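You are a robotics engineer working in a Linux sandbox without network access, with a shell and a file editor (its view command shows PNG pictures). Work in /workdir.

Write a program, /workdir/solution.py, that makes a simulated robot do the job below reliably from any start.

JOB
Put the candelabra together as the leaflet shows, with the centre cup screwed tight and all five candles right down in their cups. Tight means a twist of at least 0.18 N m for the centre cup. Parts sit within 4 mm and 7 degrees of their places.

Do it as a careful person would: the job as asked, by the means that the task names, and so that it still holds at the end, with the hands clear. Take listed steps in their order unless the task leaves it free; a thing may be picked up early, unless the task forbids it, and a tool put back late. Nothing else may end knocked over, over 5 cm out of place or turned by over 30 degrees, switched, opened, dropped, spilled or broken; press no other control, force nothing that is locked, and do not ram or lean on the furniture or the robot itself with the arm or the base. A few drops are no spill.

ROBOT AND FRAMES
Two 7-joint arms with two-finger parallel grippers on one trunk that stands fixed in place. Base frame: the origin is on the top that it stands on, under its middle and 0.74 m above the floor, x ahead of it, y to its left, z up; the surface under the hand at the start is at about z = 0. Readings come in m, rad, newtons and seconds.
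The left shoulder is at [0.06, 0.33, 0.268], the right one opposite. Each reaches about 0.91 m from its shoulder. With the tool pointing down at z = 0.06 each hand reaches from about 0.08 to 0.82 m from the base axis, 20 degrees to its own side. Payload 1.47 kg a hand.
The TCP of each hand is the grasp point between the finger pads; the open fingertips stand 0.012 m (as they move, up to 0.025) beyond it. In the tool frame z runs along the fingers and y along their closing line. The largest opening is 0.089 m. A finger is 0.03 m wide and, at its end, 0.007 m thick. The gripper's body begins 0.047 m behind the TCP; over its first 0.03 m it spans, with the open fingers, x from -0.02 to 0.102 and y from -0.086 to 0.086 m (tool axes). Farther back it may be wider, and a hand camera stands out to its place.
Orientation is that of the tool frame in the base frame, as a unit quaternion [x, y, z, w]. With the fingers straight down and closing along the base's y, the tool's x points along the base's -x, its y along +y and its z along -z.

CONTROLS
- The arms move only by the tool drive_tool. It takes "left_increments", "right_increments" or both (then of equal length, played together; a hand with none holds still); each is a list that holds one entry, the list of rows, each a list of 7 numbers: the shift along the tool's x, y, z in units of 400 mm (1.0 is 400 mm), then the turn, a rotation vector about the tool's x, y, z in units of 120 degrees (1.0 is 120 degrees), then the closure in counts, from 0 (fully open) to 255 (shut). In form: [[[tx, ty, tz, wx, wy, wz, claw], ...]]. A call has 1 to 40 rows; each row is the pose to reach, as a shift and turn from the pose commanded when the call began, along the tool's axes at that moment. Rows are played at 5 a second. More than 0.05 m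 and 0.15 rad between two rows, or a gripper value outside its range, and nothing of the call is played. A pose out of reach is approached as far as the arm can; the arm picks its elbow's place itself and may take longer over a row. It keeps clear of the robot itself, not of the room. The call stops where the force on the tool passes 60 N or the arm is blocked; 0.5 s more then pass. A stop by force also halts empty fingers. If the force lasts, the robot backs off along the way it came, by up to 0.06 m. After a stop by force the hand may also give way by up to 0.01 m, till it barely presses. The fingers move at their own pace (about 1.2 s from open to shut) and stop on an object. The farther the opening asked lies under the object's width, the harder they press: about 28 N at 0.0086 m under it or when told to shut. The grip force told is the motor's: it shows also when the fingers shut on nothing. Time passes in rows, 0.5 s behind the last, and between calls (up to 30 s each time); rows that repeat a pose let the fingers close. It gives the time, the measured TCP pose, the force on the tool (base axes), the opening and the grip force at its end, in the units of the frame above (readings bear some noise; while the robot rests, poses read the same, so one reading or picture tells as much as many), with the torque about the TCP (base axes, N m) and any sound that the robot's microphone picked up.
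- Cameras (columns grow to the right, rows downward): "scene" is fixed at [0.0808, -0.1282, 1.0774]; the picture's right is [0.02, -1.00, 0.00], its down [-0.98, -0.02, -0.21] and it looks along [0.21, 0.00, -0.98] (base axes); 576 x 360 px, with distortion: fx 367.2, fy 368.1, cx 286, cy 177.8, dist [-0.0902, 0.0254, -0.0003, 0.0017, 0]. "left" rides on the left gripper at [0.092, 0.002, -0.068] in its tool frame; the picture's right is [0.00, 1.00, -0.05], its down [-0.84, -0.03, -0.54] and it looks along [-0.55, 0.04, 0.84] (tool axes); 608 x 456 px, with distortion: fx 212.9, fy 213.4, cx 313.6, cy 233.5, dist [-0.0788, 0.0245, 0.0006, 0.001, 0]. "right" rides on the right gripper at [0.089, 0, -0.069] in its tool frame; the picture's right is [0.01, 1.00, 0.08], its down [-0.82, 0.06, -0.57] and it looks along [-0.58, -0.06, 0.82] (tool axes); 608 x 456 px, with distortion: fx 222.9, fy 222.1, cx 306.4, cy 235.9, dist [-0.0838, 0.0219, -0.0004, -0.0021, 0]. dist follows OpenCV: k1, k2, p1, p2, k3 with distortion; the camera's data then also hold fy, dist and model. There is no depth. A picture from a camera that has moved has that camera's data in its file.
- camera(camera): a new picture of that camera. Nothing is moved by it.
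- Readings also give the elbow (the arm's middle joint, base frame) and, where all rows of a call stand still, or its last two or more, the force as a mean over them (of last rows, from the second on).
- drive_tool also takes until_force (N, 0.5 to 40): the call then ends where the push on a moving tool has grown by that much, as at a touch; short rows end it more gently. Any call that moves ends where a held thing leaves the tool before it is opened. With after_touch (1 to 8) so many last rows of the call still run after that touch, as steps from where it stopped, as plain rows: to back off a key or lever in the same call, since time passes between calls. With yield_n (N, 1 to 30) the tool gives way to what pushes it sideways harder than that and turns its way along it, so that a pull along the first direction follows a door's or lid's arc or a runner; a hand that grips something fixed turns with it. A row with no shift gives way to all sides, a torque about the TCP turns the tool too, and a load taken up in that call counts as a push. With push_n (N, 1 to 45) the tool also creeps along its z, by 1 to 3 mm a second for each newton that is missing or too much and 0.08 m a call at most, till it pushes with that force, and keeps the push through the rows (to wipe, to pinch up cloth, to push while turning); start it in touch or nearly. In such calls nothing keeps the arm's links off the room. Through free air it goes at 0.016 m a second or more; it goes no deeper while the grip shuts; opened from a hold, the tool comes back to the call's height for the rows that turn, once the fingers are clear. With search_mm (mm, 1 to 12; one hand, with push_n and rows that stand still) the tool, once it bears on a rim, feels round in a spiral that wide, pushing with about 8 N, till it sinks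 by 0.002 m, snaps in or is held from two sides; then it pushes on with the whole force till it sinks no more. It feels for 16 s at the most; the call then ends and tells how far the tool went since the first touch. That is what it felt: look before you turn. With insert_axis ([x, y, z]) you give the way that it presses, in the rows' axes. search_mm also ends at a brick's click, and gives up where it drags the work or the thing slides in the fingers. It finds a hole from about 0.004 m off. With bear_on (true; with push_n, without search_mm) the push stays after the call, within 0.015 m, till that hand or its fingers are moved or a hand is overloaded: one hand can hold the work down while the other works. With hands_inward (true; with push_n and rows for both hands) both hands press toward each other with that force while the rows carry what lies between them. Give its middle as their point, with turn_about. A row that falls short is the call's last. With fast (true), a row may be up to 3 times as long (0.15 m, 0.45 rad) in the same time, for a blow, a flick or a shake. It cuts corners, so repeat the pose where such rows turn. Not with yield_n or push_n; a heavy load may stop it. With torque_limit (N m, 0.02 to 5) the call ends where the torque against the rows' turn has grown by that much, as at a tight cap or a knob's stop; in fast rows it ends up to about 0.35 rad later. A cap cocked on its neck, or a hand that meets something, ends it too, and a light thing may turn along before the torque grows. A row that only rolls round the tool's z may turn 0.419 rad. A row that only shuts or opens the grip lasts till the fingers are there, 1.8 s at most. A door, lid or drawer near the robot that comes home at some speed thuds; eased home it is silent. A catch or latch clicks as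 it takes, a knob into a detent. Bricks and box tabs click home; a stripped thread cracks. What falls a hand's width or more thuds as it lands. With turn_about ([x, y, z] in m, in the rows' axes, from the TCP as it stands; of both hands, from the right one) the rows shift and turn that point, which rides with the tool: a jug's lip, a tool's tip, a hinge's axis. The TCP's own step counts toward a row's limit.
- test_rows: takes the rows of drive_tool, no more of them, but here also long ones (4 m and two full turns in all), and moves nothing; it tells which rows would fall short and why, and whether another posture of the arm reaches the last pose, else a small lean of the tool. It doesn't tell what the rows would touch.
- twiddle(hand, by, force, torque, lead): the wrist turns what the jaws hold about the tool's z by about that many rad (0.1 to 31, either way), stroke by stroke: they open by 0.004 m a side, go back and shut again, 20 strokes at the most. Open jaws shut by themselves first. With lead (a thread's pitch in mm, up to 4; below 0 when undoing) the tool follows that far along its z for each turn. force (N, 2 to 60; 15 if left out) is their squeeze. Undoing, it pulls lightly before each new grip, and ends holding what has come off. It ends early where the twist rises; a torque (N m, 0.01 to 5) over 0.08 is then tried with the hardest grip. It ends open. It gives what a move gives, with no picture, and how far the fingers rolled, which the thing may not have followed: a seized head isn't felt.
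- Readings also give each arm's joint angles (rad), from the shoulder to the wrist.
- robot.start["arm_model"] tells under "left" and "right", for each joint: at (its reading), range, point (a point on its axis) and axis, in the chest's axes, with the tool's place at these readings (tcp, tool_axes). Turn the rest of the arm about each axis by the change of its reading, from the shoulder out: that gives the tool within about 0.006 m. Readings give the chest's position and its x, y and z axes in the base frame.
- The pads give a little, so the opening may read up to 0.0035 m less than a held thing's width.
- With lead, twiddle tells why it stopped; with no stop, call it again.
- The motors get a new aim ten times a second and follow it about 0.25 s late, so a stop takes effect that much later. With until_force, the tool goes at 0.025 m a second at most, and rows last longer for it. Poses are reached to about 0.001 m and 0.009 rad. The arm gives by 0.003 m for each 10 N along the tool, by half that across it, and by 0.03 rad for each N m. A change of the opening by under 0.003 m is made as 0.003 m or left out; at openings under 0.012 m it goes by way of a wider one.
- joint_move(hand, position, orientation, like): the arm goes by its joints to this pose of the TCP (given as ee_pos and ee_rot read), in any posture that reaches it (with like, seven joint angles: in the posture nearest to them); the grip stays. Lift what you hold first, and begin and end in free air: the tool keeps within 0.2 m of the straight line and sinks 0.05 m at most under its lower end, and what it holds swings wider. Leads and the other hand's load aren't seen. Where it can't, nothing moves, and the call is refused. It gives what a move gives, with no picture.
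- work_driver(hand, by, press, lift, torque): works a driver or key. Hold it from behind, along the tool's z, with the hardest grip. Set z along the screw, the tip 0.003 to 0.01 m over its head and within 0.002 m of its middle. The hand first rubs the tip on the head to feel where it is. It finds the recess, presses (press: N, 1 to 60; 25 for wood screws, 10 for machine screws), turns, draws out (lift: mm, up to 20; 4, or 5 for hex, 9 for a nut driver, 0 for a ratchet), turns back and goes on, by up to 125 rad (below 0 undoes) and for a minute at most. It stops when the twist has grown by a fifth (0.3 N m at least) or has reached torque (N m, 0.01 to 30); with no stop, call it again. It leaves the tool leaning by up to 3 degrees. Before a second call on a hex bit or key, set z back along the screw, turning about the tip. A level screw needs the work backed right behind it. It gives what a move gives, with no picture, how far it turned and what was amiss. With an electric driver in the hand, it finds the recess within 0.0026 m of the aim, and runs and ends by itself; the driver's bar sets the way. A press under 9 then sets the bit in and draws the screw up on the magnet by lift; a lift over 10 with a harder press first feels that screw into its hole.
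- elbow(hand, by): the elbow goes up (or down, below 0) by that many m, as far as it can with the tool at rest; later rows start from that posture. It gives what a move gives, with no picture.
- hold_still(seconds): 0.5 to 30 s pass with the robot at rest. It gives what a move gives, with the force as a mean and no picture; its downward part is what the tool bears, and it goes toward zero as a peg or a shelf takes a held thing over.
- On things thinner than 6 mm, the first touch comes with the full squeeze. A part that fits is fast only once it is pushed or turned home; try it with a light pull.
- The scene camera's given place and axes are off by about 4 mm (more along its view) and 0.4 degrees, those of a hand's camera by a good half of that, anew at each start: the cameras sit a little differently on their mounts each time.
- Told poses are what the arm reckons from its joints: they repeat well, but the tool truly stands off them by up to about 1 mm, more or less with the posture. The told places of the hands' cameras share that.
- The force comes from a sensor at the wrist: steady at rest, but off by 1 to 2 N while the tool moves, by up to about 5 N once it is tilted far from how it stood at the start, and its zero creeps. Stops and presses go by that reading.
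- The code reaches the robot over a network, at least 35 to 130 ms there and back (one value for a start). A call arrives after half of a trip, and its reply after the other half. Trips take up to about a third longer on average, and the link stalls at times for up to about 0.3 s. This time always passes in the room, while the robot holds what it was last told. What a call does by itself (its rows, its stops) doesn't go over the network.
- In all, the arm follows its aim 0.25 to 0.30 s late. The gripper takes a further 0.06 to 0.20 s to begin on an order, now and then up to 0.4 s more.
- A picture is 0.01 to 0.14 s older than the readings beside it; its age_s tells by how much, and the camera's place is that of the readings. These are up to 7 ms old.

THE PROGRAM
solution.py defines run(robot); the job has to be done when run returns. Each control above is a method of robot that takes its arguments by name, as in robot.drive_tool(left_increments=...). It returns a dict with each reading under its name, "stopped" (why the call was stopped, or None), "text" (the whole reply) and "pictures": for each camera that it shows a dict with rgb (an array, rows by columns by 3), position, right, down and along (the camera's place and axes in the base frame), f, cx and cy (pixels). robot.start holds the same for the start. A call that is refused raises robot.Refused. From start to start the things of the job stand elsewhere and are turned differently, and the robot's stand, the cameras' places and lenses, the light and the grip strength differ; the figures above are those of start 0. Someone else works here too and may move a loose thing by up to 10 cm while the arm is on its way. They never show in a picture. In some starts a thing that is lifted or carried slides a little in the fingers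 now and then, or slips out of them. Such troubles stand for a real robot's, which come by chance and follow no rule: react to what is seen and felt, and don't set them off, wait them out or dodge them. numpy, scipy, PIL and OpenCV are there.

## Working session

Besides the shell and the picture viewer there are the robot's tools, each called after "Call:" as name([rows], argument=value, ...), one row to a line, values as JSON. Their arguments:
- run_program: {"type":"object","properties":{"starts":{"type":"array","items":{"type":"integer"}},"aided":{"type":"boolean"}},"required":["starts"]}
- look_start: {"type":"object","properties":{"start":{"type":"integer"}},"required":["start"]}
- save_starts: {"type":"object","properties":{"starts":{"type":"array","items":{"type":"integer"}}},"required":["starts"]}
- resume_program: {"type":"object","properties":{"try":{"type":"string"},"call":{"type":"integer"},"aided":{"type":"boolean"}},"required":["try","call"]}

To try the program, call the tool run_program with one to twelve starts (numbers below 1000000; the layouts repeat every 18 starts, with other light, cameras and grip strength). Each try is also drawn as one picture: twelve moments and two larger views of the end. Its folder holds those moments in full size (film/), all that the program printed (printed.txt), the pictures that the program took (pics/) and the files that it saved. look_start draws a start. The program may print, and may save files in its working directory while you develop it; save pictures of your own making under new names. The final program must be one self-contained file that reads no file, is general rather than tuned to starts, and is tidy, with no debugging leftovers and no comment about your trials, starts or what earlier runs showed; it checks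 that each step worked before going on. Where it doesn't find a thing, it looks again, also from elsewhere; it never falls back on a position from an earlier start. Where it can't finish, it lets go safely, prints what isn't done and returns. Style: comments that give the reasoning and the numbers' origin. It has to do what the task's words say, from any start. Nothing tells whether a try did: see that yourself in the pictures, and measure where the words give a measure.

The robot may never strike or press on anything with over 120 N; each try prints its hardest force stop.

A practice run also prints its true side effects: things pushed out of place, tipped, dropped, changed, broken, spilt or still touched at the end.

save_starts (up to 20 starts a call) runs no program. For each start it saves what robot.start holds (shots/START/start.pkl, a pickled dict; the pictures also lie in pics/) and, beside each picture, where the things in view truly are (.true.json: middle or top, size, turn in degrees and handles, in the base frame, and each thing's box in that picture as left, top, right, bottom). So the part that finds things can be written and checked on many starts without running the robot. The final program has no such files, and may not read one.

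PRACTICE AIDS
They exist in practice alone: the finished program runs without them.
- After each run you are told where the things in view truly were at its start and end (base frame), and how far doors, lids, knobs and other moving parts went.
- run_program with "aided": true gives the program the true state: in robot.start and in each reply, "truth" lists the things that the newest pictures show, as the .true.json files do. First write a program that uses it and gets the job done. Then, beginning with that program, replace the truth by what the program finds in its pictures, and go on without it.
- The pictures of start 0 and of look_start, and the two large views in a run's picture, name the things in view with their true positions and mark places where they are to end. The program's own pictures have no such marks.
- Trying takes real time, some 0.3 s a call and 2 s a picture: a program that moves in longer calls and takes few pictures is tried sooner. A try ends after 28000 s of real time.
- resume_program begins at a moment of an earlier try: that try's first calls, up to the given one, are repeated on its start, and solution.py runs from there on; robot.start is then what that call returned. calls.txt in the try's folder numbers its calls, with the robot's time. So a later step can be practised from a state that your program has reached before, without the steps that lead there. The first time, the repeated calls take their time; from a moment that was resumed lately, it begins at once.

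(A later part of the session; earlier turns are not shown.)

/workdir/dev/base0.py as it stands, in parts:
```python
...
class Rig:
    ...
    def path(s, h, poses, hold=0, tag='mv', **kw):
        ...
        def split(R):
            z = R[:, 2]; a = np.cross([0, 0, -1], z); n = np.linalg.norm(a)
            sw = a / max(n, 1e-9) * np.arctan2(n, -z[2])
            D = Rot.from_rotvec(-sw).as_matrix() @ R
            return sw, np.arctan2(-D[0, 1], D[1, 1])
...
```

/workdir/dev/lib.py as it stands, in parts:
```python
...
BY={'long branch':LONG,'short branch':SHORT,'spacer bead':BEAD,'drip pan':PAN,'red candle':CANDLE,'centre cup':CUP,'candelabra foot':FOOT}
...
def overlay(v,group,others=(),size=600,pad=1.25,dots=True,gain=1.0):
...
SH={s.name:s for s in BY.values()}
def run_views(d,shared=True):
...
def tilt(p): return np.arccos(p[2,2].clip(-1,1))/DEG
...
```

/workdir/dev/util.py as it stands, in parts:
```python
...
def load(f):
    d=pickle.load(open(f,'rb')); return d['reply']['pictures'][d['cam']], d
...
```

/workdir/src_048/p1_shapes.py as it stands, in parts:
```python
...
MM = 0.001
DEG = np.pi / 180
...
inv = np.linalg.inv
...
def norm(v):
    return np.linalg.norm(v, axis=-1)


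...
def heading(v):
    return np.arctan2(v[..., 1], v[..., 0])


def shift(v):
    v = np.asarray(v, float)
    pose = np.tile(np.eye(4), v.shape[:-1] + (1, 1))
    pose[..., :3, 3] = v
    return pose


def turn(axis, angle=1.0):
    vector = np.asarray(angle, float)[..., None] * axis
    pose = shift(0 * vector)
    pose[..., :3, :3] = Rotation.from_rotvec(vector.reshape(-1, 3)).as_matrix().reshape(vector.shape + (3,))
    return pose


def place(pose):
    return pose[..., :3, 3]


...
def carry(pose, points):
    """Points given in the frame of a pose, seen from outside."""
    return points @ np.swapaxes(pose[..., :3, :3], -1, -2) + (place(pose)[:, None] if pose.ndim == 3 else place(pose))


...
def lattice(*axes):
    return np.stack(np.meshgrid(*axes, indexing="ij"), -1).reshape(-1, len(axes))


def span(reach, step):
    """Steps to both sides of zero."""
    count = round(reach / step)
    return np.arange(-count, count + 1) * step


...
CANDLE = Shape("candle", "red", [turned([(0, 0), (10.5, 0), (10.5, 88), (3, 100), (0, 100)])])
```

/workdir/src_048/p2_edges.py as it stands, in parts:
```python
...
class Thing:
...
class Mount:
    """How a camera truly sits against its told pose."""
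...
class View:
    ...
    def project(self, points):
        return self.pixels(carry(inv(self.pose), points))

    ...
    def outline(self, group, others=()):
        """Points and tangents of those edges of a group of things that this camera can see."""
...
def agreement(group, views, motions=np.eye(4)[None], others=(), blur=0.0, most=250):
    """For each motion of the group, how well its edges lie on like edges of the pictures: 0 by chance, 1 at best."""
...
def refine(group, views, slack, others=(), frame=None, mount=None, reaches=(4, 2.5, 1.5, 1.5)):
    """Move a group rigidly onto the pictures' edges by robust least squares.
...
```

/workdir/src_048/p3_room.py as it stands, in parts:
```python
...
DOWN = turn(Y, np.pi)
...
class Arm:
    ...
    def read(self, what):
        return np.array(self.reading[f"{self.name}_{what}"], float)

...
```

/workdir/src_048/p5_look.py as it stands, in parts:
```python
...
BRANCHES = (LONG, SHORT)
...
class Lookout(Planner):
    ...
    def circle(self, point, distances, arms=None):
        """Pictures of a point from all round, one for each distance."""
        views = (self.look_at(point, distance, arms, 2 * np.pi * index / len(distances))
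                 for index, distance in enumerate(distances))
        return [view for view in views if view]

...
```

```bash
cd /workdir && cat src/p2_edges.py
```

```text
# ---------------------------------------------------------------------------
# The hand, as boxes in the tool frame
# ---------------------------------------------------------------------------

WIDEST = 0.0888


def fingertip(opening):
    """How far the fingertips stand beyond the TCP: they swing on 55 mm links."""
    return np.sqrt(0.055 ** 2 - (opening / 2 - 0.009) ** 2) - 0.0297


def hand_boxes(opening):
    """Low and high corners; the first six boxes are the fingers."""
    half, tip = opening / 2, fingertip(opening)
    finger = np.array([[(-0.016, half, tip - 0.036), (0.016, half + 0.012, tip)],
                       [(-0.016, half - 0.003, tip - 0.05), (0.016, half + 0.024, tip - 0.036)],
                       [(-0.016, half - 0.003, -0.09), (0.016, half + 0.04, tip - 0.05)]])
    body = [[(-0.029, -0.052, -0.15), (0.029, 0.052, -0.047)],
            [(-0.04, -0.045, -0.29), (0.04, 0.045, -0.14)],  # wrist
            [(0.07, -0.016, -0.1), (0.112, 0.016, -0.06)],  # camera
            [(0.03, -0.006, -0.13), (0.08, 0.006, -0.085)],  # its bracket
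            [(-0.055, -0.016, -0.12), (-0.03, 0.016, -0.084)]]  # the box on the hand's back
    return np.concatenate([finger, np.sort(finger * (1, -1, 1), axis=1), body])


# ---------------------------------------------------------------------------
# Pictures, and fitting the shapes to their edges. Polished metal takes any
# colour from its surroundings, so places are measured by edges alone.
# ---------------------------------------------------------------------------

class Thing:
    def __init__(self, shape, pose):
        self.shape, self.pose = shape, pose

    @property
    def middle(self):
        return carry(self.pose, self.shape.middle)

    @property
    def cloud(self):
        return carry(self.pose, self.shape.cloud)


class Mount:
    """How a camera truly sits against its told pose."""

    def __init__(self):
        self.error = np.eye(4)


def sample(image, pixels):
    count = pixels.size // 2
    sheet = np.resize(pixels.astype(np.float32), (count // 512 + 1, 512, 2))  # OpenCV takes at most 32767 rows
    values = cv2.remap(image, sheet, None, cv2.INTER_LINEAR).reshape(sheet.size // 2, -1)
    return values[:count].reshape(pixels.shape[:-1] + image.shape[2:])


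class View:
    def __init__(self, picture, mount, tool=None, opening=WIDEST):
        self.rgb = np.ascontiguousarray(picture["rgb"], np.uint8)
        self.mount, self.tool, self.opening = mount, tool, opening
        self.told = shift(picture["position"])
        axes = np.transpose([picture["right"], picture["down"], picture["along"]])
        self.told[:3, :3] = Rotation.from_matrix(axes).as_matrix()
        self.focal = np.array([picture["f"], picture.get("fy", picture["f"])])
        self.centre = np.array([picture["cx"], picture["cy"]])
        self.dist = np.array(picture.get("dist", np.zeros(5)), float)
        self.size = np.array(self.rgb.shape[1::-1])
        self.focus, self.scope = np.zeros(3), np.inf
        self.load = None  # the thing that the hand held when it took the picture

    def near(self, point, reach):
        """The same picture, in which only the edges near a point count."""
        view = copy.copy(self)
        view.focus, view.scope = point, reach
        return view

    @property
    def pose(self):
        return self.told @ self.mount.error

    @property
    def eye(self):
        return place(self.pose)

    def project(self, points):
        return self.pixels(carry(inv(self.pose), points))

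    def pixels(self, local):
        x, y = np.moveaxis(local[..., :2] / local[..., 2:].clip(1e-3, None), -1, 0)
        k1, k2, p1, p2, k3 = self.dist
        # Beyond the picture's corner the lens formula would fold back.
        rr = np.minimum(x * x + y * y, 1.5 * ((self.centre / self.focal) ** 2).sum())
        bulge = 1 + rr * (k1 + rr * (k2 + rr * k3)) + 2 * (p1 * y + p2 * x).clip(-0.1, 0.1)
        return np.stack([x * bulge + p2 * rr, y * bulge + p1 * rr], -1) * self.focal + self.centre

    def slopes(self, points):
        """Pixels that each point moves for a metre along x, y and z."""
        return (self.project(points[:, None] + 1e-5 * np.eye(3)) - self.project(points)[:, None]) / 1e-5

    def frames(self, pixels, margin=4):
        return ((pixels > margin) & (pixels < self.size - 1 - margin)).all(-1)

    def shows(self, points):
        """Which points are in a hand's picture and not behind its fingers."""
        boxes, back = hand_boxes(self.opening)[:7, :, None], inv(self.tool)
        enter, leave = cross_box(carry(back, points), carry(back, self.eye), boxes[:, 0] - MM, boxes[:, 1] + MM)
        return self.frames(self.project(points)) & (enter >= leave).all(0)

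    def outline(self, group, others=()):
        """Points and tangents of those edges of a group of things that this camera can see."""
        found = []
        for thing in group:
            shape = thing.shape
            sight = unit(carry(inv(thing.pose), self.eye) - shape.points)[:, None]
            facing = (shape.normals * sight).sum(-1)
            # Silver shows a line, too, where what it mirrors changes from the cloth to the room.
            rising = (2 * facing[..., None] * shape.normals - sight) @ thing.pose[2, :3] > -0.15
            tone = (facing > 0) * (1 + rising * (shape.colour == "silver"))
            shown = (tone[:, 0] != tone[:, 1]) | (shape.crease & (tone[:, 0] > 0))
            # Sight lines start a cell off the surface, else the part would hide its own edges.
            proud = shape.points[shown] + 1.2 * MM * unit(shape.normals[shown].sum(1))
            found.append((carry(thing.pose, shape.points[shown]), shape.tangents[shown] @ thing.pose[:3, :3].T,
                          carry(thing.pose, proud)))
        points, tangents, proud = map(np.concatenate, zip(*found))
        seen = self.shows(points) & (norm(points - self.focus) < self.scope)
        for thing in {*group, *others, self.load} - {None}:
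            back = inv(thing.pose)
            seen[seen] = ~thing.shape.blocks(carry(back, proud[seen]), carry(back, self.eye))
        return points[seen], tangents[seen]

    def across(self, points, tangents):
        """Unit normals of edges in the picture."""
        return unit((self.slopes(points) * tangents[..., None]).sum(1))[:, ::-1] * (1, -1)

    @cached_property
    def grain(self):
        """Per pixel the doubled angle of the edge there as a vector: of length 1 on a clear edge, 0 on cloth."""
        image = cv2.GaussianBlur(np.log(self.rgb.astype(np.float32) + 25), (0, 0), 0.7)
        gx, gy = (cv2.Sobel(image, -1, *order, scale=1 / 8) for order in ((1, 0), (0, 1)))
        power = (gx * gx + gy * gy).sum(2)
        noise = 8 * np.median(power) + 2e-4
        return np.dstack([(gx * gx - gy * gy).sum(2), 2 * (gx * gy).sum(2)]) / (power + noise)[..., None]

    @cached_property
    def tints(self):
        """Per pixel the logs of red over green, of green over blue, and of green."""
        red, green, blue = np.moveaxis(np.log(cv2.GaussianBlur(self.rgb.astype(np.float32), (0, 0), 1.2) + 4), 2, 0)
        return np.dstack([red - green, green - blue, green])

    @cached_property
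    def cloth(self):
        """Where the picture shows bare cloth: wide, smooth, and green against the rest of this picture."""
        redness, yellowness, brightness = np.moveaxis(self.tints, 2, 0)
        smooth = norm(cv2.GaussianBlur(self.grain, (0, 0), 1)) < 0.3
        greenest = np.percentile(redness[smooth], 10)
        sure = smooth & (redness < greenest + 0.05)
        # Sheen greys the cloth, hence the loose bound; a greenish wall is brighter or yellower.
        like = (smooth & (redness < greenest / 2 + 0.1) & (brightness < np.median(brightness[sure]) + 0.6)
                & (yellowness < np.median(yellowness[sure]) + 0.2))
        patches = ndimage.label(ndimage.binary_opening(like, np.ones((3, 3))))[0]
        return (np.bincount(patches.ravel())[patches] > like.size / 100) & (patches > 0)

    def find_edges(self, pixels, normals, reach):
        """The likeliest edge within reach pixels along each normal, and its weight."""
        steps = span(reach + 1.5, 0.5)
        along = normals[:, None, ::-1] * (1, -1)
        image = cv2.GaussianBlur(self.rgb.astype(np.float32), (0, 0), 0.6)
        probes = pixels[:, None] + steps[:, None] * normals[:, None]
        line = sum(sample(image, probes + side * along) for side in (-1, 0, 1)) / 3
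        rise = norm(line[:, 2:] - line[:, :-2])
        before, here, after = rise[:, :-2], rise[:, 1:-1], rise[:, 2:]
        offsets = steps[2:-2] + 0.25 * (before - after) / np.minimum(before - 2 * here + after, -1e-6)
        contrast = here / (norm(line[:, 2:-2]) + 40)
        strength = (here >= before) * (here >= after) * contrast ** 2 / (contrast ** 2 + 0.05 ** 2)
        best = np.arange(len(pixels)), (strength * contrast ** 0.3 * np.exp(-(offsets / reach) ** 2)).argmax(1)
        return pixels + offsets[best].clip(-reach - 1, reach + 1)[:, None] * normals, strength[best]


def agreement(group, views, motions=np.eye(4)[None], others=(), blur=0.0, most=250):
    """For each motion of the group, how well its edges lie on like edges of the pictures: 0 by chance, 1 at best."""
    total, count = np.zeros(len(motions)), np.zeros(len(motions))
    for view in views:
        points, tangents = view.outline(group, others)
        stride = len(points) // most + 1
        points, tangents = points[::stride], tangents[::stride]
        if len(points) < 10:
            continue
        moved = carry(motions, points)
        pixels = view.project(moved)
        tx, ty = np.moveaxis(unit(view.project(carry(motions, points + 1e-4 * tangents)) - pixels), -1, 0)
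        grain = sample(cv2.GaussianBlur(view.grain, (0, 0), blur) if blur else view.grain, pixels)
        total += (grain[..., 0] * (ty * ty - tx * tx) - grain[..., 1] * 2 * tx * ty).sum(1)
        count += len(points)
    return total / np.maximum(count, 30)


def refine(group, views, slack, others=(), frame=None, mount=None, reaches=(4, 2.5, 1.5, 1.5)):
    """Move a group rigidly onto the pictures' edges by robust least squares.

    slack is how far it may be off: three shifts and three turns in the given frame (by default upright,
    at its middle). With a mount, that camera's error is solved for as well.
    """
    frame = shift(group[0].middle) if frame is None else frame
    slack = np.r_[slack, np.array([3 * MM] * 3 + [0.3 * DEG] * 3) * bool(mount)] + 1e-9
    moved = np.zeros(12)
    for reach in reaches:
        rows, gaps, weights = [], [], []
        for view in views:
            points, tangents = view.outline(group, others)
            if len(points) == 0:
                continue
            pixels, normals = view.project(points), view.across(points, tangents)
            edges, weight = view.find_edges(pixels, normals, reach)
            pull = (view.slopes(points) * normals[:, None]).sum(-1)
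            twists = [np.hstack([pull @ f[:3, :3], np.cross(points - place(f), pull) @ f[:3, :3]])
                      for f in (frame, view.pose)]
            rows.append(np.hstack([twists[0], -twists[1] * (view.mount is mount)]) * slack)
            gaps.append(((edges - pixels) * normals).sum(1))
            weights.append(weight)
        if not rows:
            return
        rows, gaps, weights = map(np.concatenate, (rows, gaps, weights))
        step = np.zeros(12)
        for scale in (0.8, 0.5, 0.35, 0.35):
            weighted = rows.T * weights / (1 + ((gaps - rows @ step) / (scale * reach)) ** 2)
            step = np.linalg.solve(weighted @ rows + np.eye(12), weighted @ gaps - moved)
        moved += step
        step = step * slack
        motion = frame @ shift(step[:3]) @ turn(step[3:6]) @ inv(frame)
        frame = shift(carry(motion, place(frame)) - place(frame)) @ frame
        for thing in group:
            thing.pose = motion @ thing.pose
        if mount:
            mount.error = mount.error @ shift(step[6:9]) @ turn(step[9:])
```

```bash
cd /workdir && cat src/p1_shapes.py
```

```text
"""Assemble the candelabra with two arms and their hand cameras."""
import collections
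import contextlib
import copy
import itertools
from functools import cache, cached_property

import cv2
import numpy as np
from scipy import ndimage
from scipy.spatial import ConvexHull, cKDTree
from scipy.spatial.transform import Rotation

MM = 0.001
DEG = np.pi / 180
X, Y, Z = np.eye(3)
inv = np.linalg.inv


# ---------------------------------------------------------------------------
# Poses: 4 x 4 matrices, or stacks of them
# ---------------------------------------------------------------------------

def norm(v):
    return np.linalg.norm(v, axis=-1)


def unit(v):
    return v / (norm(v)[..., None] + 1e-12)


def wrap(angle, period=2 * np.pi):
    return (angle + period / 2) % period - period / 2


def heading(v):
    return np.arctan2(v[..., 1], v[..., 0])


def shift(v):
    v = np.asarray(v, float)
    pose = np.tile(np.eye(4), v.shape[:-1] + (1, 1))
    pose[..., :3, 3] = v
    return pose


def turn(axis, angle=1.0):
    vector = np.asarray(angle, float)[..., None] * axis
    pose = shift(0 * vector)
    pose[..., :3, :3] = Rotation.from_rotvec(vector.reshape(-1, 3)).as_matrix().reshape(vector.shape + (3,))
    return pose


def place(pose):
    return pose[..., :3, 3]


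def rotvec(pose):
    return Rotation.from_matrix(pose[..., :3, :3]).as_rotvec()


def carry(pose, points):
    """Points given in the frame of a pose, seen from outside."""
    return points @ np.swapaxes(pose[..., :3, :3], -1, -2) + (place(pose)[:, None] if pose.ndim == 3 else place(pose))


def about(point, motion):
    """The motion with its turn made about this point."""
    return shift(point) @ motion @ shift(-point)


def apart(a, b):
    """How far two poses differ; a turn counts as at 0.1 m from their origin."""
    error = inv(a) @ b
    return np.maximum(norm(place(error)), 0.1 * norm(rotvec(error)))


def lattice(*axes):
    return np.stack(np.meshgrid(*axes, indexing="ij"), -1).reshape(-1, len(axes))


def span(reach, step):
    """Steps to both sides of zero."""
    count = round(reach / step)
    return np.arange(-count, count + 1) * step


# ---------------------------------------------------------------------------
# Shapes of the parts, in mm. A body is a pair: its edge elements (point,
# tangent, the normals of the two faces that meet there) and a test for inside.
# ---------------------------------------------------------------------------

PITCH = 1.5  # mm between edge elements, some 3 px at working distance
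FACETS = 48  # such a polygon lies within 0.2 % of its circle


def stations(a, b):
    count = max(1, round(norm(b - a) / PITCH))
    return a + (b - a) * (np.arange(count)[:, None] + 0.5) / count


def elements(*columns):
    return np.stack(np.broadcast_arrays(*columns), -2).reshape(-1, 4, 3)


def spun(vectors, axis, count, phase=0.0):
    """Copies of the vectors, evenly spread round the axis."""
    return carry(turn(axis, (np.arange(count) + phase) * 2 * np.pi / count), np.atleast_2d(vectors))


def sleeve(points, tangent, normal, axis):
    """Lengthwise elements of a round face; the two that the view grazes form its outline."""
    return elements(spun(points, axis, FACETS), spun(tangent, axis, FACETS),
                    spun(normal, axis, FACETS, -0.5), spun(normal, axis, FACETS, 0.5))


def turned(profile, x=0.0):
    """A body of revolution about the upright through x. Its (radius, height) corners run up the outside."""
    corners = np.array([(r, 0, z) for r, z in profile], float)
    following = np.roll(corners, -1, 0)
    normals = np.cross(Y, unit(following - corners))
    edges = []
    for a, b, before, after in zip(corners, following, np.roll(normals, 1, 0), normals):
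        if a[0] > 0:
            edges.append(elements(*(spun(v, Z, round(2 * np.pi * a[0] / PITCH)) for v in (a, Y, before, after))))
        if a[0] + b[0] > 0 and abs(b[2] - a[2]) > PITCH:
            edges.append(sleeve(stations(a, b), unit(b - a), after, Z))
    edges = np.concatenate(edges)
    edges[:, 0, 0] += x
    section = np.zeros((2000, 3000), np.uint8)  # at 0.1 mm
    cv2.fillPoly(section, [np.round(np.array(profile) * 10).astype(np.int32)], 1)
    return edges, lambda px, py, pz: section[(pz * 10).astype(int), (np.hypot(px - x, py) * 10).astype(int)] > 0


def tube(path, radius):
    """A round rod along (x, z) corners."""
    corners = np.array([(x, 0, z) for x, z in path], float)
    edges, core = [], []
    for a, b in zip(corners, corners[1:]):
        core.append(stations(a, b))
        edges.append(sleeve(core[-1] - a + radius * Y, unit(b - a), Y, unit(b - a)))
        edges[-1][:, 0] += a
    core = cKDTree(np.concatenate(core)[:, ::2])
    return np.concatenate(edges), lambda px, py, pz: (
        np.hypot(core.query(np.stack(np.broadcast_arrays(px, pz), -1))[0], py) < radius)


def square(side, bottom, top, hole=False):
    """A square post, or a square hole, round the z axis."""
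    edges, sign = [], -1 if hole else 1
    for out, along in ((X, Y), (Y, -X), (-X, -Y), (-Y, X)):
        a, b = (out - along) * side / 2, (out + along) * side / 2
        edges += [elements(stations(a + top * Z, b + top * Z), along, Z, sign * out),
                  elements(stations(a + bottom * Z, b + bottom * Z), along, sign * Z, sign * out),
                  elements(stations(b + bottom * Z, b + top * Z), Z, sign * out, sign * along)]
    return np.concatenate(edges), lambda px, py, pz: (
        (np.maximum(abs(px), abs(py)) < side / 2) & (pz > bottom) & (pz < top))


class Shape:
    """A part's form in metres, with its origin in the middle of its underside and z up."""

    def __init__(self, name, colour, bodies, hole=None):
        self.name, self.colour = name, colour
        edges = np.concatenate([body[0] for body in bodies + [hole] if body])
        low, high = np.floor(edges[:, 0].min(0)), np.ceil(edges[:, 0].max(0))
        cells = np.ix_(*(np.arange(a, b) + 0.5 for a, b in zip(low, high)))
        solid = np.any([inside(*cells) for _, inside in bodies], axis=0)
        self.solid = np.pad(solid & ~hole[1](*cells) if hole else solid, 1)
        self.low, self.high = low * MM, high * MM
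        self.middle, self.radius = (self.low + self.high) / 2, norm(self.high - self.low) / 2
        self.points, self.tangents, self.normals = edges[:, 0] * MM, edges[:, 1], edges[:, 2:]
        self.crease = (edges[:, 2] * edges[:, 3]).sum(1) < np.cos(35 * DEG)
        skin = np.argwhere(self.solid & ~ndimage.binary_erosion(self.solid))
        self.cloud = (skin[np.unique(skin // 5, axis=0, return_index=True)[1]] - 0.5) * MM + self.low

    def contains(self, points):
        cells = ((points - self.low) / MM + 1).astype(int).clip(0, np.array(self.solid.shape) - 1)
        return self.solid[cells[..., 0], cells[..., 1], cells[..., 2]]

    def blocks(self, points, eye):
        """Which sight lines from the points to the eye pass through the part (all in its own frame)."""
        enter, leave = cross_box(points, eye, self.low, self.high)
        hit = enter < leave
        steps = enter[hit, None] + (leave - enter)[hit, None] * np.linspace(0, 1, round(self.high[2] / (1.5 * MM)) + 20)
        hit[hit] = self.contains(points[hit, None] + steps[..., None] * (eye - points[hit])[:, None]).any(1)
        return hit


def cross_box(points, eye, low, high):
    """Shares of the way from each point to the eye at which it enters and leaves a box."""
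    a, b = (low - points) / (eye - points + 1e-12), (high - points) / (eye - points + 1e-12)
    return np.minimum(a, b).max(-1).clip(0, None), np.maximum(a, b).min(-1).clip(None, 1)


# The profiles were traced from close side views of the parts, rectified to scale.
SOCKET = [(0, 0), (14, 0), (16, 2.4), (9, 7), (9, 11), (19, 15.8), (19, 17.8), (14.1, 17.8), (14.1, 42), (12.1, 42),
          (10.8, 40.4), (10.8, 22), (0, 22)]


def branch(name, arm):
    """A hub with a square hole and a candle socket on each side, arm mm from its middle."""
    bend = [(15, 8), (0.28 * arm, 8), (0.43 * arm, 23), (0.51 * arm, 25), (0.59 * arm, 23), (0.74 * arm, 8),
            (arm - 9, 8)]
    bodies = [turned([(0, 0), (15, 0), (16, 1), (16, 15), (15, 16), (0, 16)])]
    for side in (-1, 1):
        bodies += [turned(SOCKET, side * arm), tube([(side * x, z) for x, z in bend], 4.5)]
    return Shape(name, "silver", bodies, square(12.6, 0, 16, hole=True))


LONG, SHORT = branch("long branch", 115), branch("short branch", 85)
FOOT = Shape("foot", "silver", [
    turned([(0, 0), (60, 0), (60, 5), (47, 14), (19, 27), (11, 40), (16, 46), (10, 56), (12, 72), (9, 86), (16, 90),
            (16, 95), (0, 95)]),
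    square(11.3, 95, 148.5), turned([(0, 148), (3.8, 148), (3.8, 161), (0, 161)])])
BEAD = Shape("bead", "gold", [turned([
    (9.6, 0), (13, 0), (16.3, 3), (17.9, 7), (18.5, 11), (17.9, 15), (16.3, 19), (13, 22), (9.6, 22), (8.7, 21),
    (8.7, 1)])])
CUP = Shape("centre cup", "silver", [turned([
    (4, 0), (12, 0), (12, 14), (17, 18), (17, 23), (14, 26), (14, 46), (12, 46), (10.8, 44.4), (10.8, 26), (0, 26),
    (0, 16), (4, 16)])])
PAN = Shape("drip pan", "gold", [turned([
    (14.8, 0), (23, 0), (28, 4.5), (28, 10.7), (24.8, 10.7), (22, 3.7), (14.8, 3.7)])])
CANDLE = Shape("candle", "red", [turned([(0, 0), (10.5, 0), (10.5, 88), (3, 100), (0, 100)])])
```

```bash
cd /workdir && cat > /tmp/h1.py <<'E'
exec(open('dev/lib.py').read())
d='runs/051_start1020'
V,M,L=run_views(d,False)
ims=[]
for k in (111,112):
    v=V[k]; e=v.entry
    held=[Thing(SH[n],p) for n,p,h in e['things'] if h][0]
    ims.append(cv2.resize(v.rgb,(800,600)))
    ims.append(overlay(v,[held],size=600,pad=1.8))
im=np.vstack([np.hstack(ims[:2]),np.hstack(ims[2:])])
cv2.imwrite('view/h1.png',im[:,:,::-1])
E
python3 /tmp/h1.py; ls runs | awk -F_ '{print $1}' | sort | uniq -c | tr '\n' ' '; ls runs/*/log.pkl | wc -l
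```

```text
      1 002       1 003       1 004       1 005       1 006       1 007       2 009       1 010       1 011       1 012       9 013       9 014       1 015       1 016       2 017       1 018       1 019       2 020      12 021       1 022      12 023      12 024       1 025       1 026      12 027      12 028       1 029       1 030       1 031       1 032      12 033       1 034       1 035       1 036       1 037       1 038       1 039       1 040       1 041       1 042      12 043      12 044       1 045       1 046       1 047      12 048       8 050       8 051 148
```

View /workdir/view/h1.png

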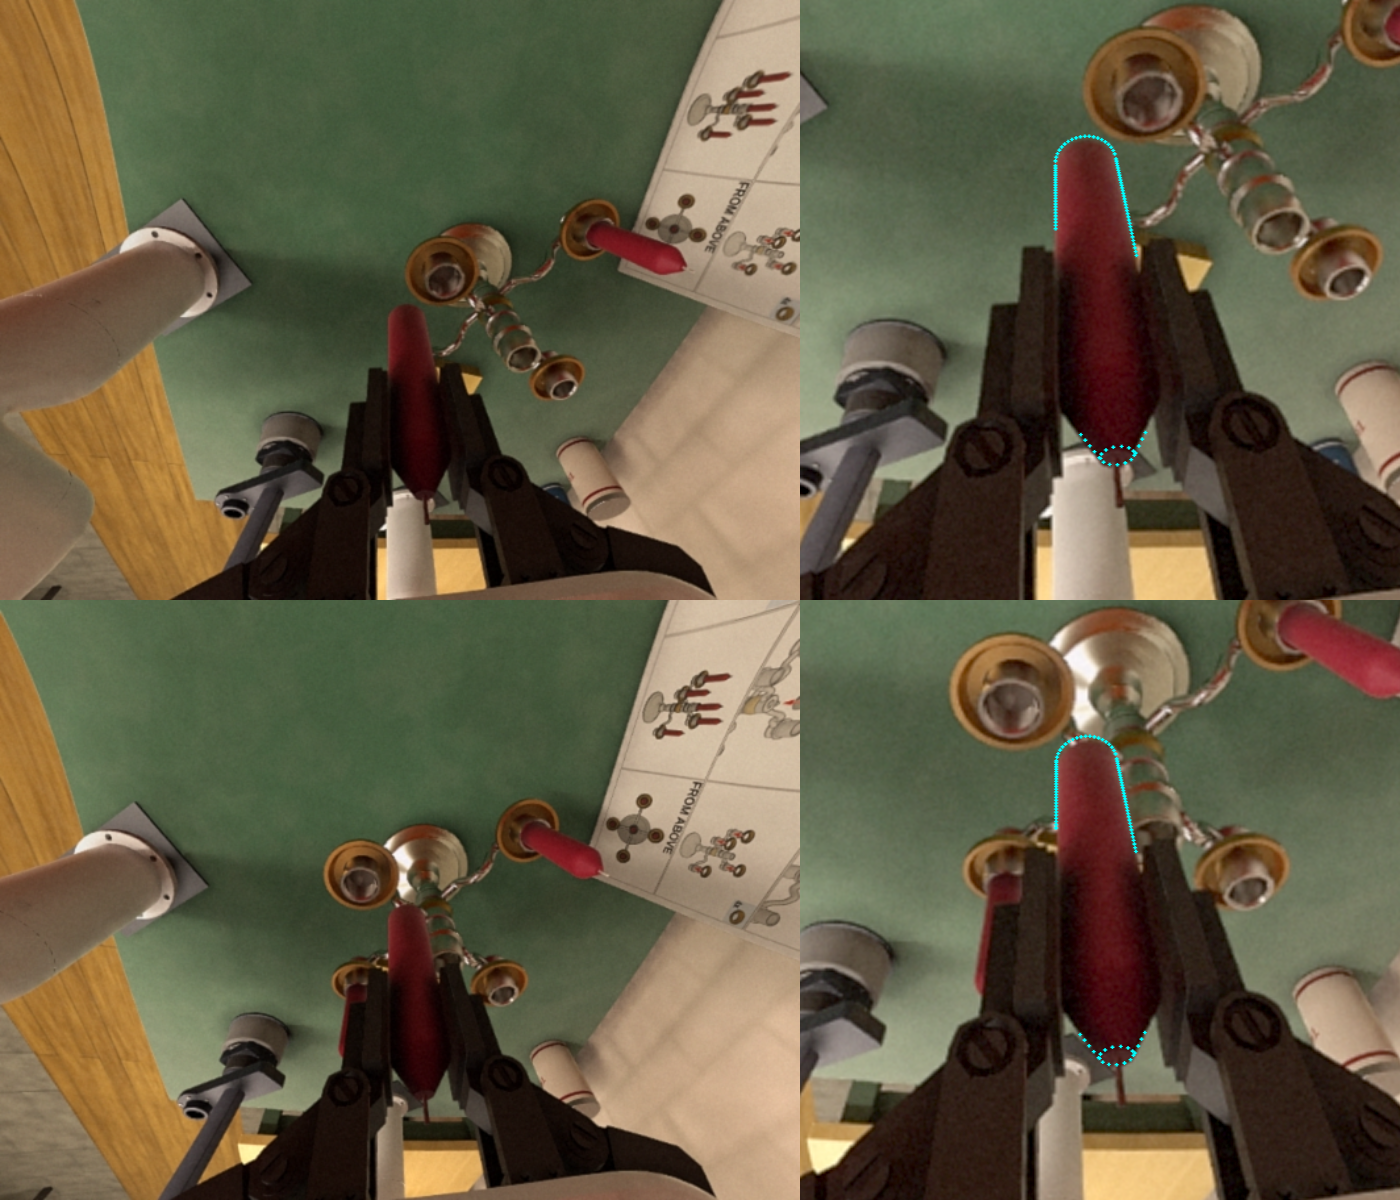

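```bash
cd /workdir && cat > dev/held_data.py <<'E'
exec(open('dev/lib.py').read())
NAME={v:k for k,v in BY.items()}
out=[]
for d in sorted(glob.glob('runs/*')):
    n=int(d.split('/')[1][:3])
    if n not in (21,23,24,27,28,33,43,44,51) or not os.path.exists(d+'/log.pkl'): continue
    L=pickle.load(open(d+'/log.pkl','rb')); E=L['views']
    fs=[f for f in sorted(glob.glob(d+'/pics/*.png'),key=lambda f:int(os.path.basename(f).split('_')[0])) if '/000_' not in f and 'scene' not in f][-len(E):]
    if len(fs)!=len(E): print('skip',d,len(fs),len(E)); continue
    k=0
    while k<len(E):
        h=[(n_,p) for n_,p,hh in E[k].get('things',[]) if hh]
        if not h: k+=1; continue
        ks=[k]
        if k+1<len(E) and any(hh for _,_,hh in E[k+1]['things']) and E[k+1]['call']-E[k]['call']<=4 and E[k+1]['cam']==E[k]['cam']: ks.append(k+1)
        e=E[ks[-1]]; nm,p=[(n_,p) for n_,p,hh in e['things'] if hh][0]; t=Thing(SH[nm],p)
        c=[x for x in e['truth'] or [] if x['name']==NAME[t.shape]]
        if c:
            x=min(c,key=lambda x:norm(t.middle-x['centre']))
            out.append(dict(run=d,ks=ks,files=[fs[i] for i in ks],entries=[E[i] for i in ks],shape=nm,grip=inv(e['tool'])@p,true=x,off=e['tool'][:3,:3].T@(x['centre']-t.middle)))
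        k=ks[-1]+1
pickle.dump(out,open('dev/held.pkl','wb'))
print(len(out))
for nm in SH:
    o=[x for x in out if x['shape']==nm]
    if not o: continue
    a=np.array([x['off'] for x in o])*1000
    print(nm,len(o),'median',np.median(a,0),'mad',np.median(abs(a-np.median(a,0)),0)*1.48)
    for x in o:
        if norm(x['off']-np.median(a,0)/1000)>0.0032 or (2<x['true']['tilt']<20): print('   ',x['run'][5:],x['ks'],x['off']*1000,x['true']['tilt'],'slant %.0f'%tilt(x['grip']@DOWN))
E
python3 dev/held_data.py
```

```text
1624
long branch 115 median [0.18 0.01 0.74] mad [0.65 0.49 0.45]
    024_start16 [33, 34] [0.7  0.35 5.84] 0 slant 0
    027_start6 [73, 74] [-0.29  0.11  5.84] 0 slant 0
    044_start402 [47, 48] [ 0.46 -0.38  5.48] 0 slant 12
    044_start409 [46, 47] [-2.91 -0.7   0.15] 0 slant 0
short branch 110 median [0.31 0.05 0.74] mad [0.64 0.53 0.6 ]
    023_start4 [54] [19.5  -1.85 14.04] 25 slant 52
    024_start16 [53, 54] [0.42 0.38 4.84] 2 slant 0
    024_start3 [48] [ 0.57 -0.89  5.55] 0 slant 0
    024_start32 [45] [0.83 0.08 6.14] 0 slant 0
    027_start14 [63] [-2.7  -0.09  3.19] 24 slant 12
    027_start3 [66] [ 0.6  -0.5   5.64] 0 slant 0
    027_start7 [50, 51] [1.07 0.33 4.1 ] 0 slant 12
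    043_start304 [195, 196] [ 0.69 -0.34  4.34] 0 slant 0
    044_start411 [55, 56] [0.9  0.17 4.14] 0 slant 0
    051_start1023 [45, 46] [-0.85 -0.21  5.44] 0 slant 0
bead 132 median [ 0.23 -0.03  0.64] mad [0.7  0.42 0.72]
    027_start21 [64, 65] [-0.83 -0.55  1.84] 5 slant 0
    027_start39 [63, 64] [1.88 0.23 1.44] 5 slant 0
    028_start100 [41, 42] [ 0.89 -0.36  1.17] 3 slant 12
    033_start100 [41, 42] [ 0.19 -1.   -0.2 ] 4 slant 12
    033_start100 [43, 44] [ -3.29  -0.73 -13.59] 13 slant 10
    051_start1023 [41, 42] [1.04 0.66 1.24] 3 slant 0
drip pan 452 median [0.46 0.01 0.24] mad [0.6  0.45 0.45]
    021_start5 [87] [-1.67 -0.17  4.24] 2 slant 0
    021_start9 [54] [ 4.6  -1.01 -0.06] 38 slant 30
    027_start3 [93] [ 5.88 -1.38  0.82] 7 slant 21
    027_start3 [94] [10.21  0.09  3.29] 12 slant 31
    028_start111 [35] [ 3.44 -0.26 -1.64] 0 slant 32
    033_start207 [83, 84] [-0.2   0.18  1.74] 3 slant 12
    043_start304 [223, 224] [ 1.46 -0.43  1.06] 4 slant 12
candle 620 median [ 0.45 -0.01  0.61] mad [0.78 0.43 0.7 ]
    021_start7 [110] [ 5.28  0.16 -4.6 ] 1 slant 30
    021_start7 [133] [-0.67 -0.1   6.  ] 3 slant 30
    023_start6 [94, 95] [0.74 0.28 4.44] 0 slant 0
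    024_start14 [77] [ 3.65  0.41 -1.52] 0 slant 41
    024_start14 [89] [ 2.49  0.35 -2.1 ] 0 slant 41
    024_start16 [100] [4.36 0.04 2.11] 0 slant 41
    024_start3 [144] [4.08 0.34 4.82] 1 slant 32
    024_start32 [107, 108] [1.03 0.25 6.74] 0 slant 0
    024_start32 [119, 120] [ 0.17 -1.16  5.74] 0 slant 0
    027_start18 [90] [ 2.82  0.4  -1.99] 0 slant 41
    027_start21 [97] [1.63 0.23 7.39] 1 slant 32
    027_start21 [102] [ 4.26 -0.74 -3.88] 1 slant 62
    027_start3 [134, 135] [ 1.36 -0.47  5.47] 0 slant 12
    027_start32 [116] [ 4.53 -0.36 -5.97] 0 slant 32
    027_start34 [96] [ 3.61  0.16 -2.69] 0 slant 41
    027_start39 [110] [  9.2    0.15 -15.12] 1 slant 62
    027_start39 [127, 128] [-0.5  -0.07 19.14] 1 slant 0
    027_start7 [38] [ 2.75  0.   -2.07] 0 slant 41
    028_start100 [113] [ 5.71  0.28 -4.36] 0 slant 12
    028_start104 [73] [-3.54 -0.32  6.11] 1 slant 41
    028_start104 [85] [-1.36 -0.57  3.52] 0 slant 41
    028_start104 [91] [ 3.3  -0.85 -1.09] 0 slant 41
    028_start104 [97] [ 3.47 -0.25 -4.52] 0 slant 62
    028_start111 [124] [ 4.33 -0.02 -8.55] 0 slant 62
    028_start112 [77, 78] [1.96 0.57 4.75] 1 slant 12
    033_start18 [92] [ 4.93  0.05 -9.37] 0 slant 62
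    033_start205 [38] [ 5.3  -0.31 -3.75] 0 slant 41
    033_start205 [103] [ 1.6   0.11 -5.3 ] 3 slant 32
    033_start212 [109] [ 2.41 -0.57 -2.57] 0 slant 62
    033_start214 [86] [ 3.73 -0.38 -2.52] 0 slant 41
    043_start301 [144] [ 3.52  0.51 -0.63] 2 slant 62
    043_start302 [148] [ 0.29  0.67 -8.42] 1 slant 62
    043_start302 [169] [ 3.45 -0.11 -1.21] 0 slant 41
    043_start304 [245, 246] [18.28  1.74  3.49] 8 slant 12
    043_start304 [247] [24.21 -0.13 13.08] 11 slant 12
    043_start304 [265] [ 1.84 -0.27 -2.42] 1 slant 22
    043_start304 [271] [ 3.94  0.29 -1.12] 0 slant 41
    043_start304 [333] [ 1.44 -0.13 -5.87] 12 slant 62
    043_start309 [147] [  6.23  -0.1  -10.83] 0 slant 62
    044_start403 [38] [ 5.25 -0.08 -2.65] 0 slant 41
    044_start403 [127] [ 5.84  0.93 -7.56] 2 slant 32
    044_start404 [100] [ 3.22 -0.31 -2.38] 0 slant 62
    044_start406 [136] [ 3.56  0.57 -1.77] 1 slant 41
    044_start406 [142] [ 3.46 -0.44 -2.41] 0 slant 41
    044_start410 [70] [ 2.7   0.99 -2.68] 0 slant 41
    044_start410 [82] [ 3.42  1.25 -2.27] 0 slant 41
    051_start1011 [90] [4.59 0.33 0.85] 1 slant 41
    051_start1015 [41] [ 2.68  0.48 -1.73] 0 slant 41
    051_start1018 [122] [  9.87   0.46 -13.58] 1 slant 41
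    051_start1022 [121] [ 3.63  0.08 -3.09] 0 slant 41
    051_start1022 [127] [ 2.92 -0.11 -2.33] 0 slant 41
    051_start1022 [133] [ 2.04  0.13 -3.54] 0 slant 62
    051_start1022 [139] [ 1.91  0.02 -3.47] 0 slant 62
centre cup 195 median [0.16 0.03 0.58] mad [0.79 0.51 0.7 ]
    021_start7 [53, 54] [ 0.7  -0.21  4.24] 0 slant 0
    021_start8 [37] [-0.42 -0.85  2.76] 3 slant 62
    023_start15 [74] [-2.55 -0.02  4.78] 84 slant 118
    023_start15 [109] [ 3.11  0.48 -1.67] 10 slant 62
    024_start19 [39] [ 3.27  0.09 -1.36] 91 slant 118
    024_start19 [48] [ 0.79 -0.45 -0.41] 3 slant 52
    027_start18 [45] [ 1.99  0.4  -1.28] 12 slant 62
    027_start21 [74] [-2.23 -0.51  3.79] 0 slant 41
    028_start109 [52] [ 6.13  0.35 -2.  ] 11 slant 62
    033_start204 [61] [1.76 0.15 1.97] 5 slant 41
    033_start212 [37] [-0.74  1.86  0.47] 3 slant 62
    043_start307 [72] [ 0.19 -0.5  -1.7 ] 12 slant 62
```

```bash
cd /workdir && cat > dev/held_eval.py <<'E'
exec(open('dev/lib.py').read())
D=pickle.load(open('dev/held.pkl','rb'))
def views_of(x):
    V=[]
    for f,e in zip(x['files'],x['entries']):
        m=Mount(); m.error=e['mount']
        V.append(View(dict(e['pic'],rgb=cv2.imread(f)[:,:,::-1]),m,e['tool'],e['opening']))
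    return V
def rebased(V):
    out=[]
    for v in V:
        w=copy.copy(v); w.told=V[-1].tool@inv(v.tool)@v.told; w.tool=V[-1].tool; out.append(w)
    return out
def old(shape,grip,views):
    tool, thing = views[-1].tool, Thing(shape, views[-1].tool @ grip)
    pads, swivel = tool @ shift(0.015 * Z), 3 * DEG * (thing.shape in BRANCHES)
    x, z, pitch, yaw = lattice(span(6 * MM, 1.5 * MM), np.arange(-3, 13, 1.5) * MM, span(8 * DEG, 4 * DEG), span(2 * swivel, 2 * DEG)).T
    motions = pads @ shift(np.c_[x, 0 * x, z]) @ turn(Y, pitch) @ turn(Z, yaw) @ inv(pads)
    slid = Thing(thing.shape, motions[agreement([thing], views, motions, blur=1.5).argmax()] @ thing.pose)
    refine([thing], views, [MM, MM, 0, DEG, 2 * DEG, swivel], frame=pads)
    refine([slid], views, [MM, MM, MM, DEG, 2 * DEG, swivel], frame=pads)
    a,b=agreement([thing], views)[0],agreement([slid], views)[0]
    return (slid if b>a+0.04 else thing).pose,(a,b,thing.pose,slid.pose)
def evaluate(methods,sel,name):
    R=[]
    for x in D:
        if not sel(x): continue
        V=views_of(x); shape=SH[x['shape']]
        for v in V: v.grain
        R.append((x,{k:f(shape,x['grip'],V) for k,f in methods.items()}))
    pickle.dump(R,open('/tmp/held_%s.pkl'%name,'wb')); return R
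def errors(x,pose):
    t=Thing(SH[x['shape']],pose); T=x['entries'][-1]['tool']; c=np.array(x['true']['centre'])
    F=turn(Z,heading(T[:3,1])-np.pi/2)[:3,:3]
    base=(place(pose)-c)@F; return np.array([base[0]*1000,base[1]*1000,(t.middle-c)[2]*1000,tilt(pose)])
def report(R,show=True):
    for nm in SH:
        r=[q for q in R if q[0]['shape']==nm and q[0]['true']['tilt']<=1]
        if not r: continue
        for k in r[0][1]:
            E=np.array([errors(x,o[k][0]) for x,o in r]); med=np.median(E,0)
            bad=(norm(E[:,:2]-med[:2])>3)|(abs(E[:,2]-med[2])>2.5)|(E[:,3]>4.5)
            print('%-13s %-8s n %d med %s sd %s bad %d'%(nm,k,len(r),med,E.std(0),bad.sum()))
            if show:
                for (x,o),e,b in zip(r,E,bad):
                    if b: print('        ',x['run'][5:],x['ks'],e.round(1),'true off',(x['off']*1000).round(1),np.round(o[k][1][:2],2))
E
cat > /tmp/h2.py <<'E'
exec(open('dev/held_eval.py').read())
R=evaluate(dict(none=lambda s,g,V:(V[-1].tool@g,(0,0)),one=lambda s,g,V:old(s,g,V[-1:]),two=lambda s,g,V:old(s,g,rebased(V))),lambda x:len(x['ks'])==2 and x['shape']=='candle','a')
report(R)
E
time python3 /tmp/h2.py
```

```text
candle        none     n 422 med [0.38 0.02 0.65 0.21] sd [0.73 0.47 1.22 0.11] bad 7
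         023_start6 [94, 95] [ 0.9 -0.4  4.4  0.3] true off [0.7 0.3 4.4] [0 0]
         023_start6 [98, 99] [ 1.6 -0.5  3.2  0.2] true off [1.7 0.4 3.2] [0 0]
         024_start32 [107, 108] [ 1.3 -0.4  6.7  0.4] true off [1.  0.3 6.7] [0 0]
         024_start32 [119, 120] [0.3 1.6 5.7 0.5] true off [ 0.2 -1.2  5.7] [0 0]
         027_start3 [134, 135] [0.1 0.5 5.6 0.1] true off [ 1.4 -0.5  5.5] [0 0]
         027_start39 [127, 128] [-0.7  0.1 19.1  0.2] true off [-0.5 -0.1 19.1] [0 0]
         028_start112 [77, 78] [ 1.1 -0.5  5.1  0.2] true off [2.  0.6 4.8] [0 0]
candle        one      n 422 med [1.3  0.02 0.65 0.58] sd [0.86 0.56 1.06 0.65] bad 11
         021_start2 [79, 80] [ 3.8 -0.4 -2.9  1.9] true off [0.9 0.2 0.1] [0.69 0.79]
         021_start2 [93, 94] [ 3.2  0.4 -2.1  1. ] true off [ 1.5 -0.6  2.6] [0.65 0.76]
         023_start12 [82, 83] [ 2.   0.1 -2.4  2.3] true off [-0.2 -0.5  0.3] [0.61 0.71]
         027_start3 [134, 135] [ 3.   0.8 -2.4  3.5] true off [ 1.4 -0.5  5.5] [0.66 0.81]
         027_start39 [104, 105] [ 2.5 -0.8 -2.7  1.1] true off [-0.7  0.1  0.2] [0.63 0.71]
         027_start39 [127, 128] [-4.3 -0.2  8.3  4.3] true off [-0.5 -0.1 19.1] [0.51 0.6 ]
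         027_start39 [131, 132] [ 3.5  0.1 -1.9  1.3] true off [-0.4 -0.2  0.6] [0.69 0.76]
         028_start112 [77, 78] [ 3.4 -1.  -3.2  3.7] true off [2.  0.6 4.8] [0.59 0.84]
         033_start206 [77, 78] [ 1.6 -0.4 -2.9  1.6] true off [-0.9  1.6  0.8] [0.58 0.68]
         051_start1020 [111, 112] [  9.5  -0.8 -11.1   8.3] true off [-0.1  0.4  1.1] [0.46 0.56]
         051_start1023 [88, 89] [ 3.6  0.  -2.3  4.4] true off [ 2.9 -0.2  0.3] [0.64 0.69]
candle        two      n 422 med [1.34 0.03 0.66 0.54] sd [0.7  0.58 0.75 0.49] bad 6
         023_start6 [94, 95] [ 0.6 -0.1  4.4  1.7] true off [0.7 0.3 4.4] [0.81 0.82]
         027_start3 [134, 135] [ 2.9  0.8 -1.9  2.8] true off [ 1.4 -0.5  5.5] [0.69 0.82]
         027_start39 [127, 128] [-2.4 -0.4  5.1  3.4] true off [-0.5 -0.1 19.1] [0.51 0.62]
         027_start39 [131, 132] [ 3.5 -0.3 -2.   1.3] true off [-0.4 -0.2  0.6] [0.73 0.77]
         028_start112 [77, 78] [ 3.2 -0.9 -2.5  3.2] true off [2.  0.6 4.8] [0.6  0.82]
         051_start1023 [88, 89] [ 3.9 -0.2 -2.6  4.2] true off [ 2.9 -0.2  0.3] [0.7  0.74]
real	1m56.831s
user	1m41.076s
sys	0m2.992s
```

```bash
cd /workdir && cat > /tmp/h3.py <<'E'
exec(open('dev/held_eval.py').read())
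want=[('051_start1020',111),('021_start2',79),('027_start39',131),('023_start12',82),('028_start112',77),('033_start206',77),('051_start1023',88),('044_start400',None),('044_start401',None),('044_start402',None),('044_start403',None),('044_start404',None)]
ims=[]
for r,k in want:
    x=[x for x in D if x['run'].endswith(r) and (x['ks'][0]==k or k is None and x['shape']=='candle' and len(x['ks'])==2)][0]
    v=views_of(x)[-1]; t=Thing(CANDLE,v.tool@x['grip'])
    c=v.project(carry(t.pose,0.09*Z)); s=4.5
    A=np.array([[s,0,200-s*c[0]],[0,s,200-s*c[1]]]); im=cv2.warpAffine(v.rgb,A,(400,400),flags=cv2.INTER_CUBIC); im=(255*(im/255.)**0.5).astype(np.uint8)
    for q in (v.project(v.outline([t])[0])-c)*s+200: cv2.circle(im,(int(q[0]*16),int(q[1]*16)),24,(0,255,255),-1,cv2.LINE_AA,4)
    cv2.putText(im,r+' %.1f'%(x['off'][2]*1000),(3,14),0,0.5,(255,255,0),1)
    ims.append(im)
cv2.imwrite('view/h1.png',np.vstack([np.hstack(ims[i:i+4]) for i in (0,4,8)])[:,:,::-1])
E
python3 /tmp/h3.py
```

```text
(no output)
```

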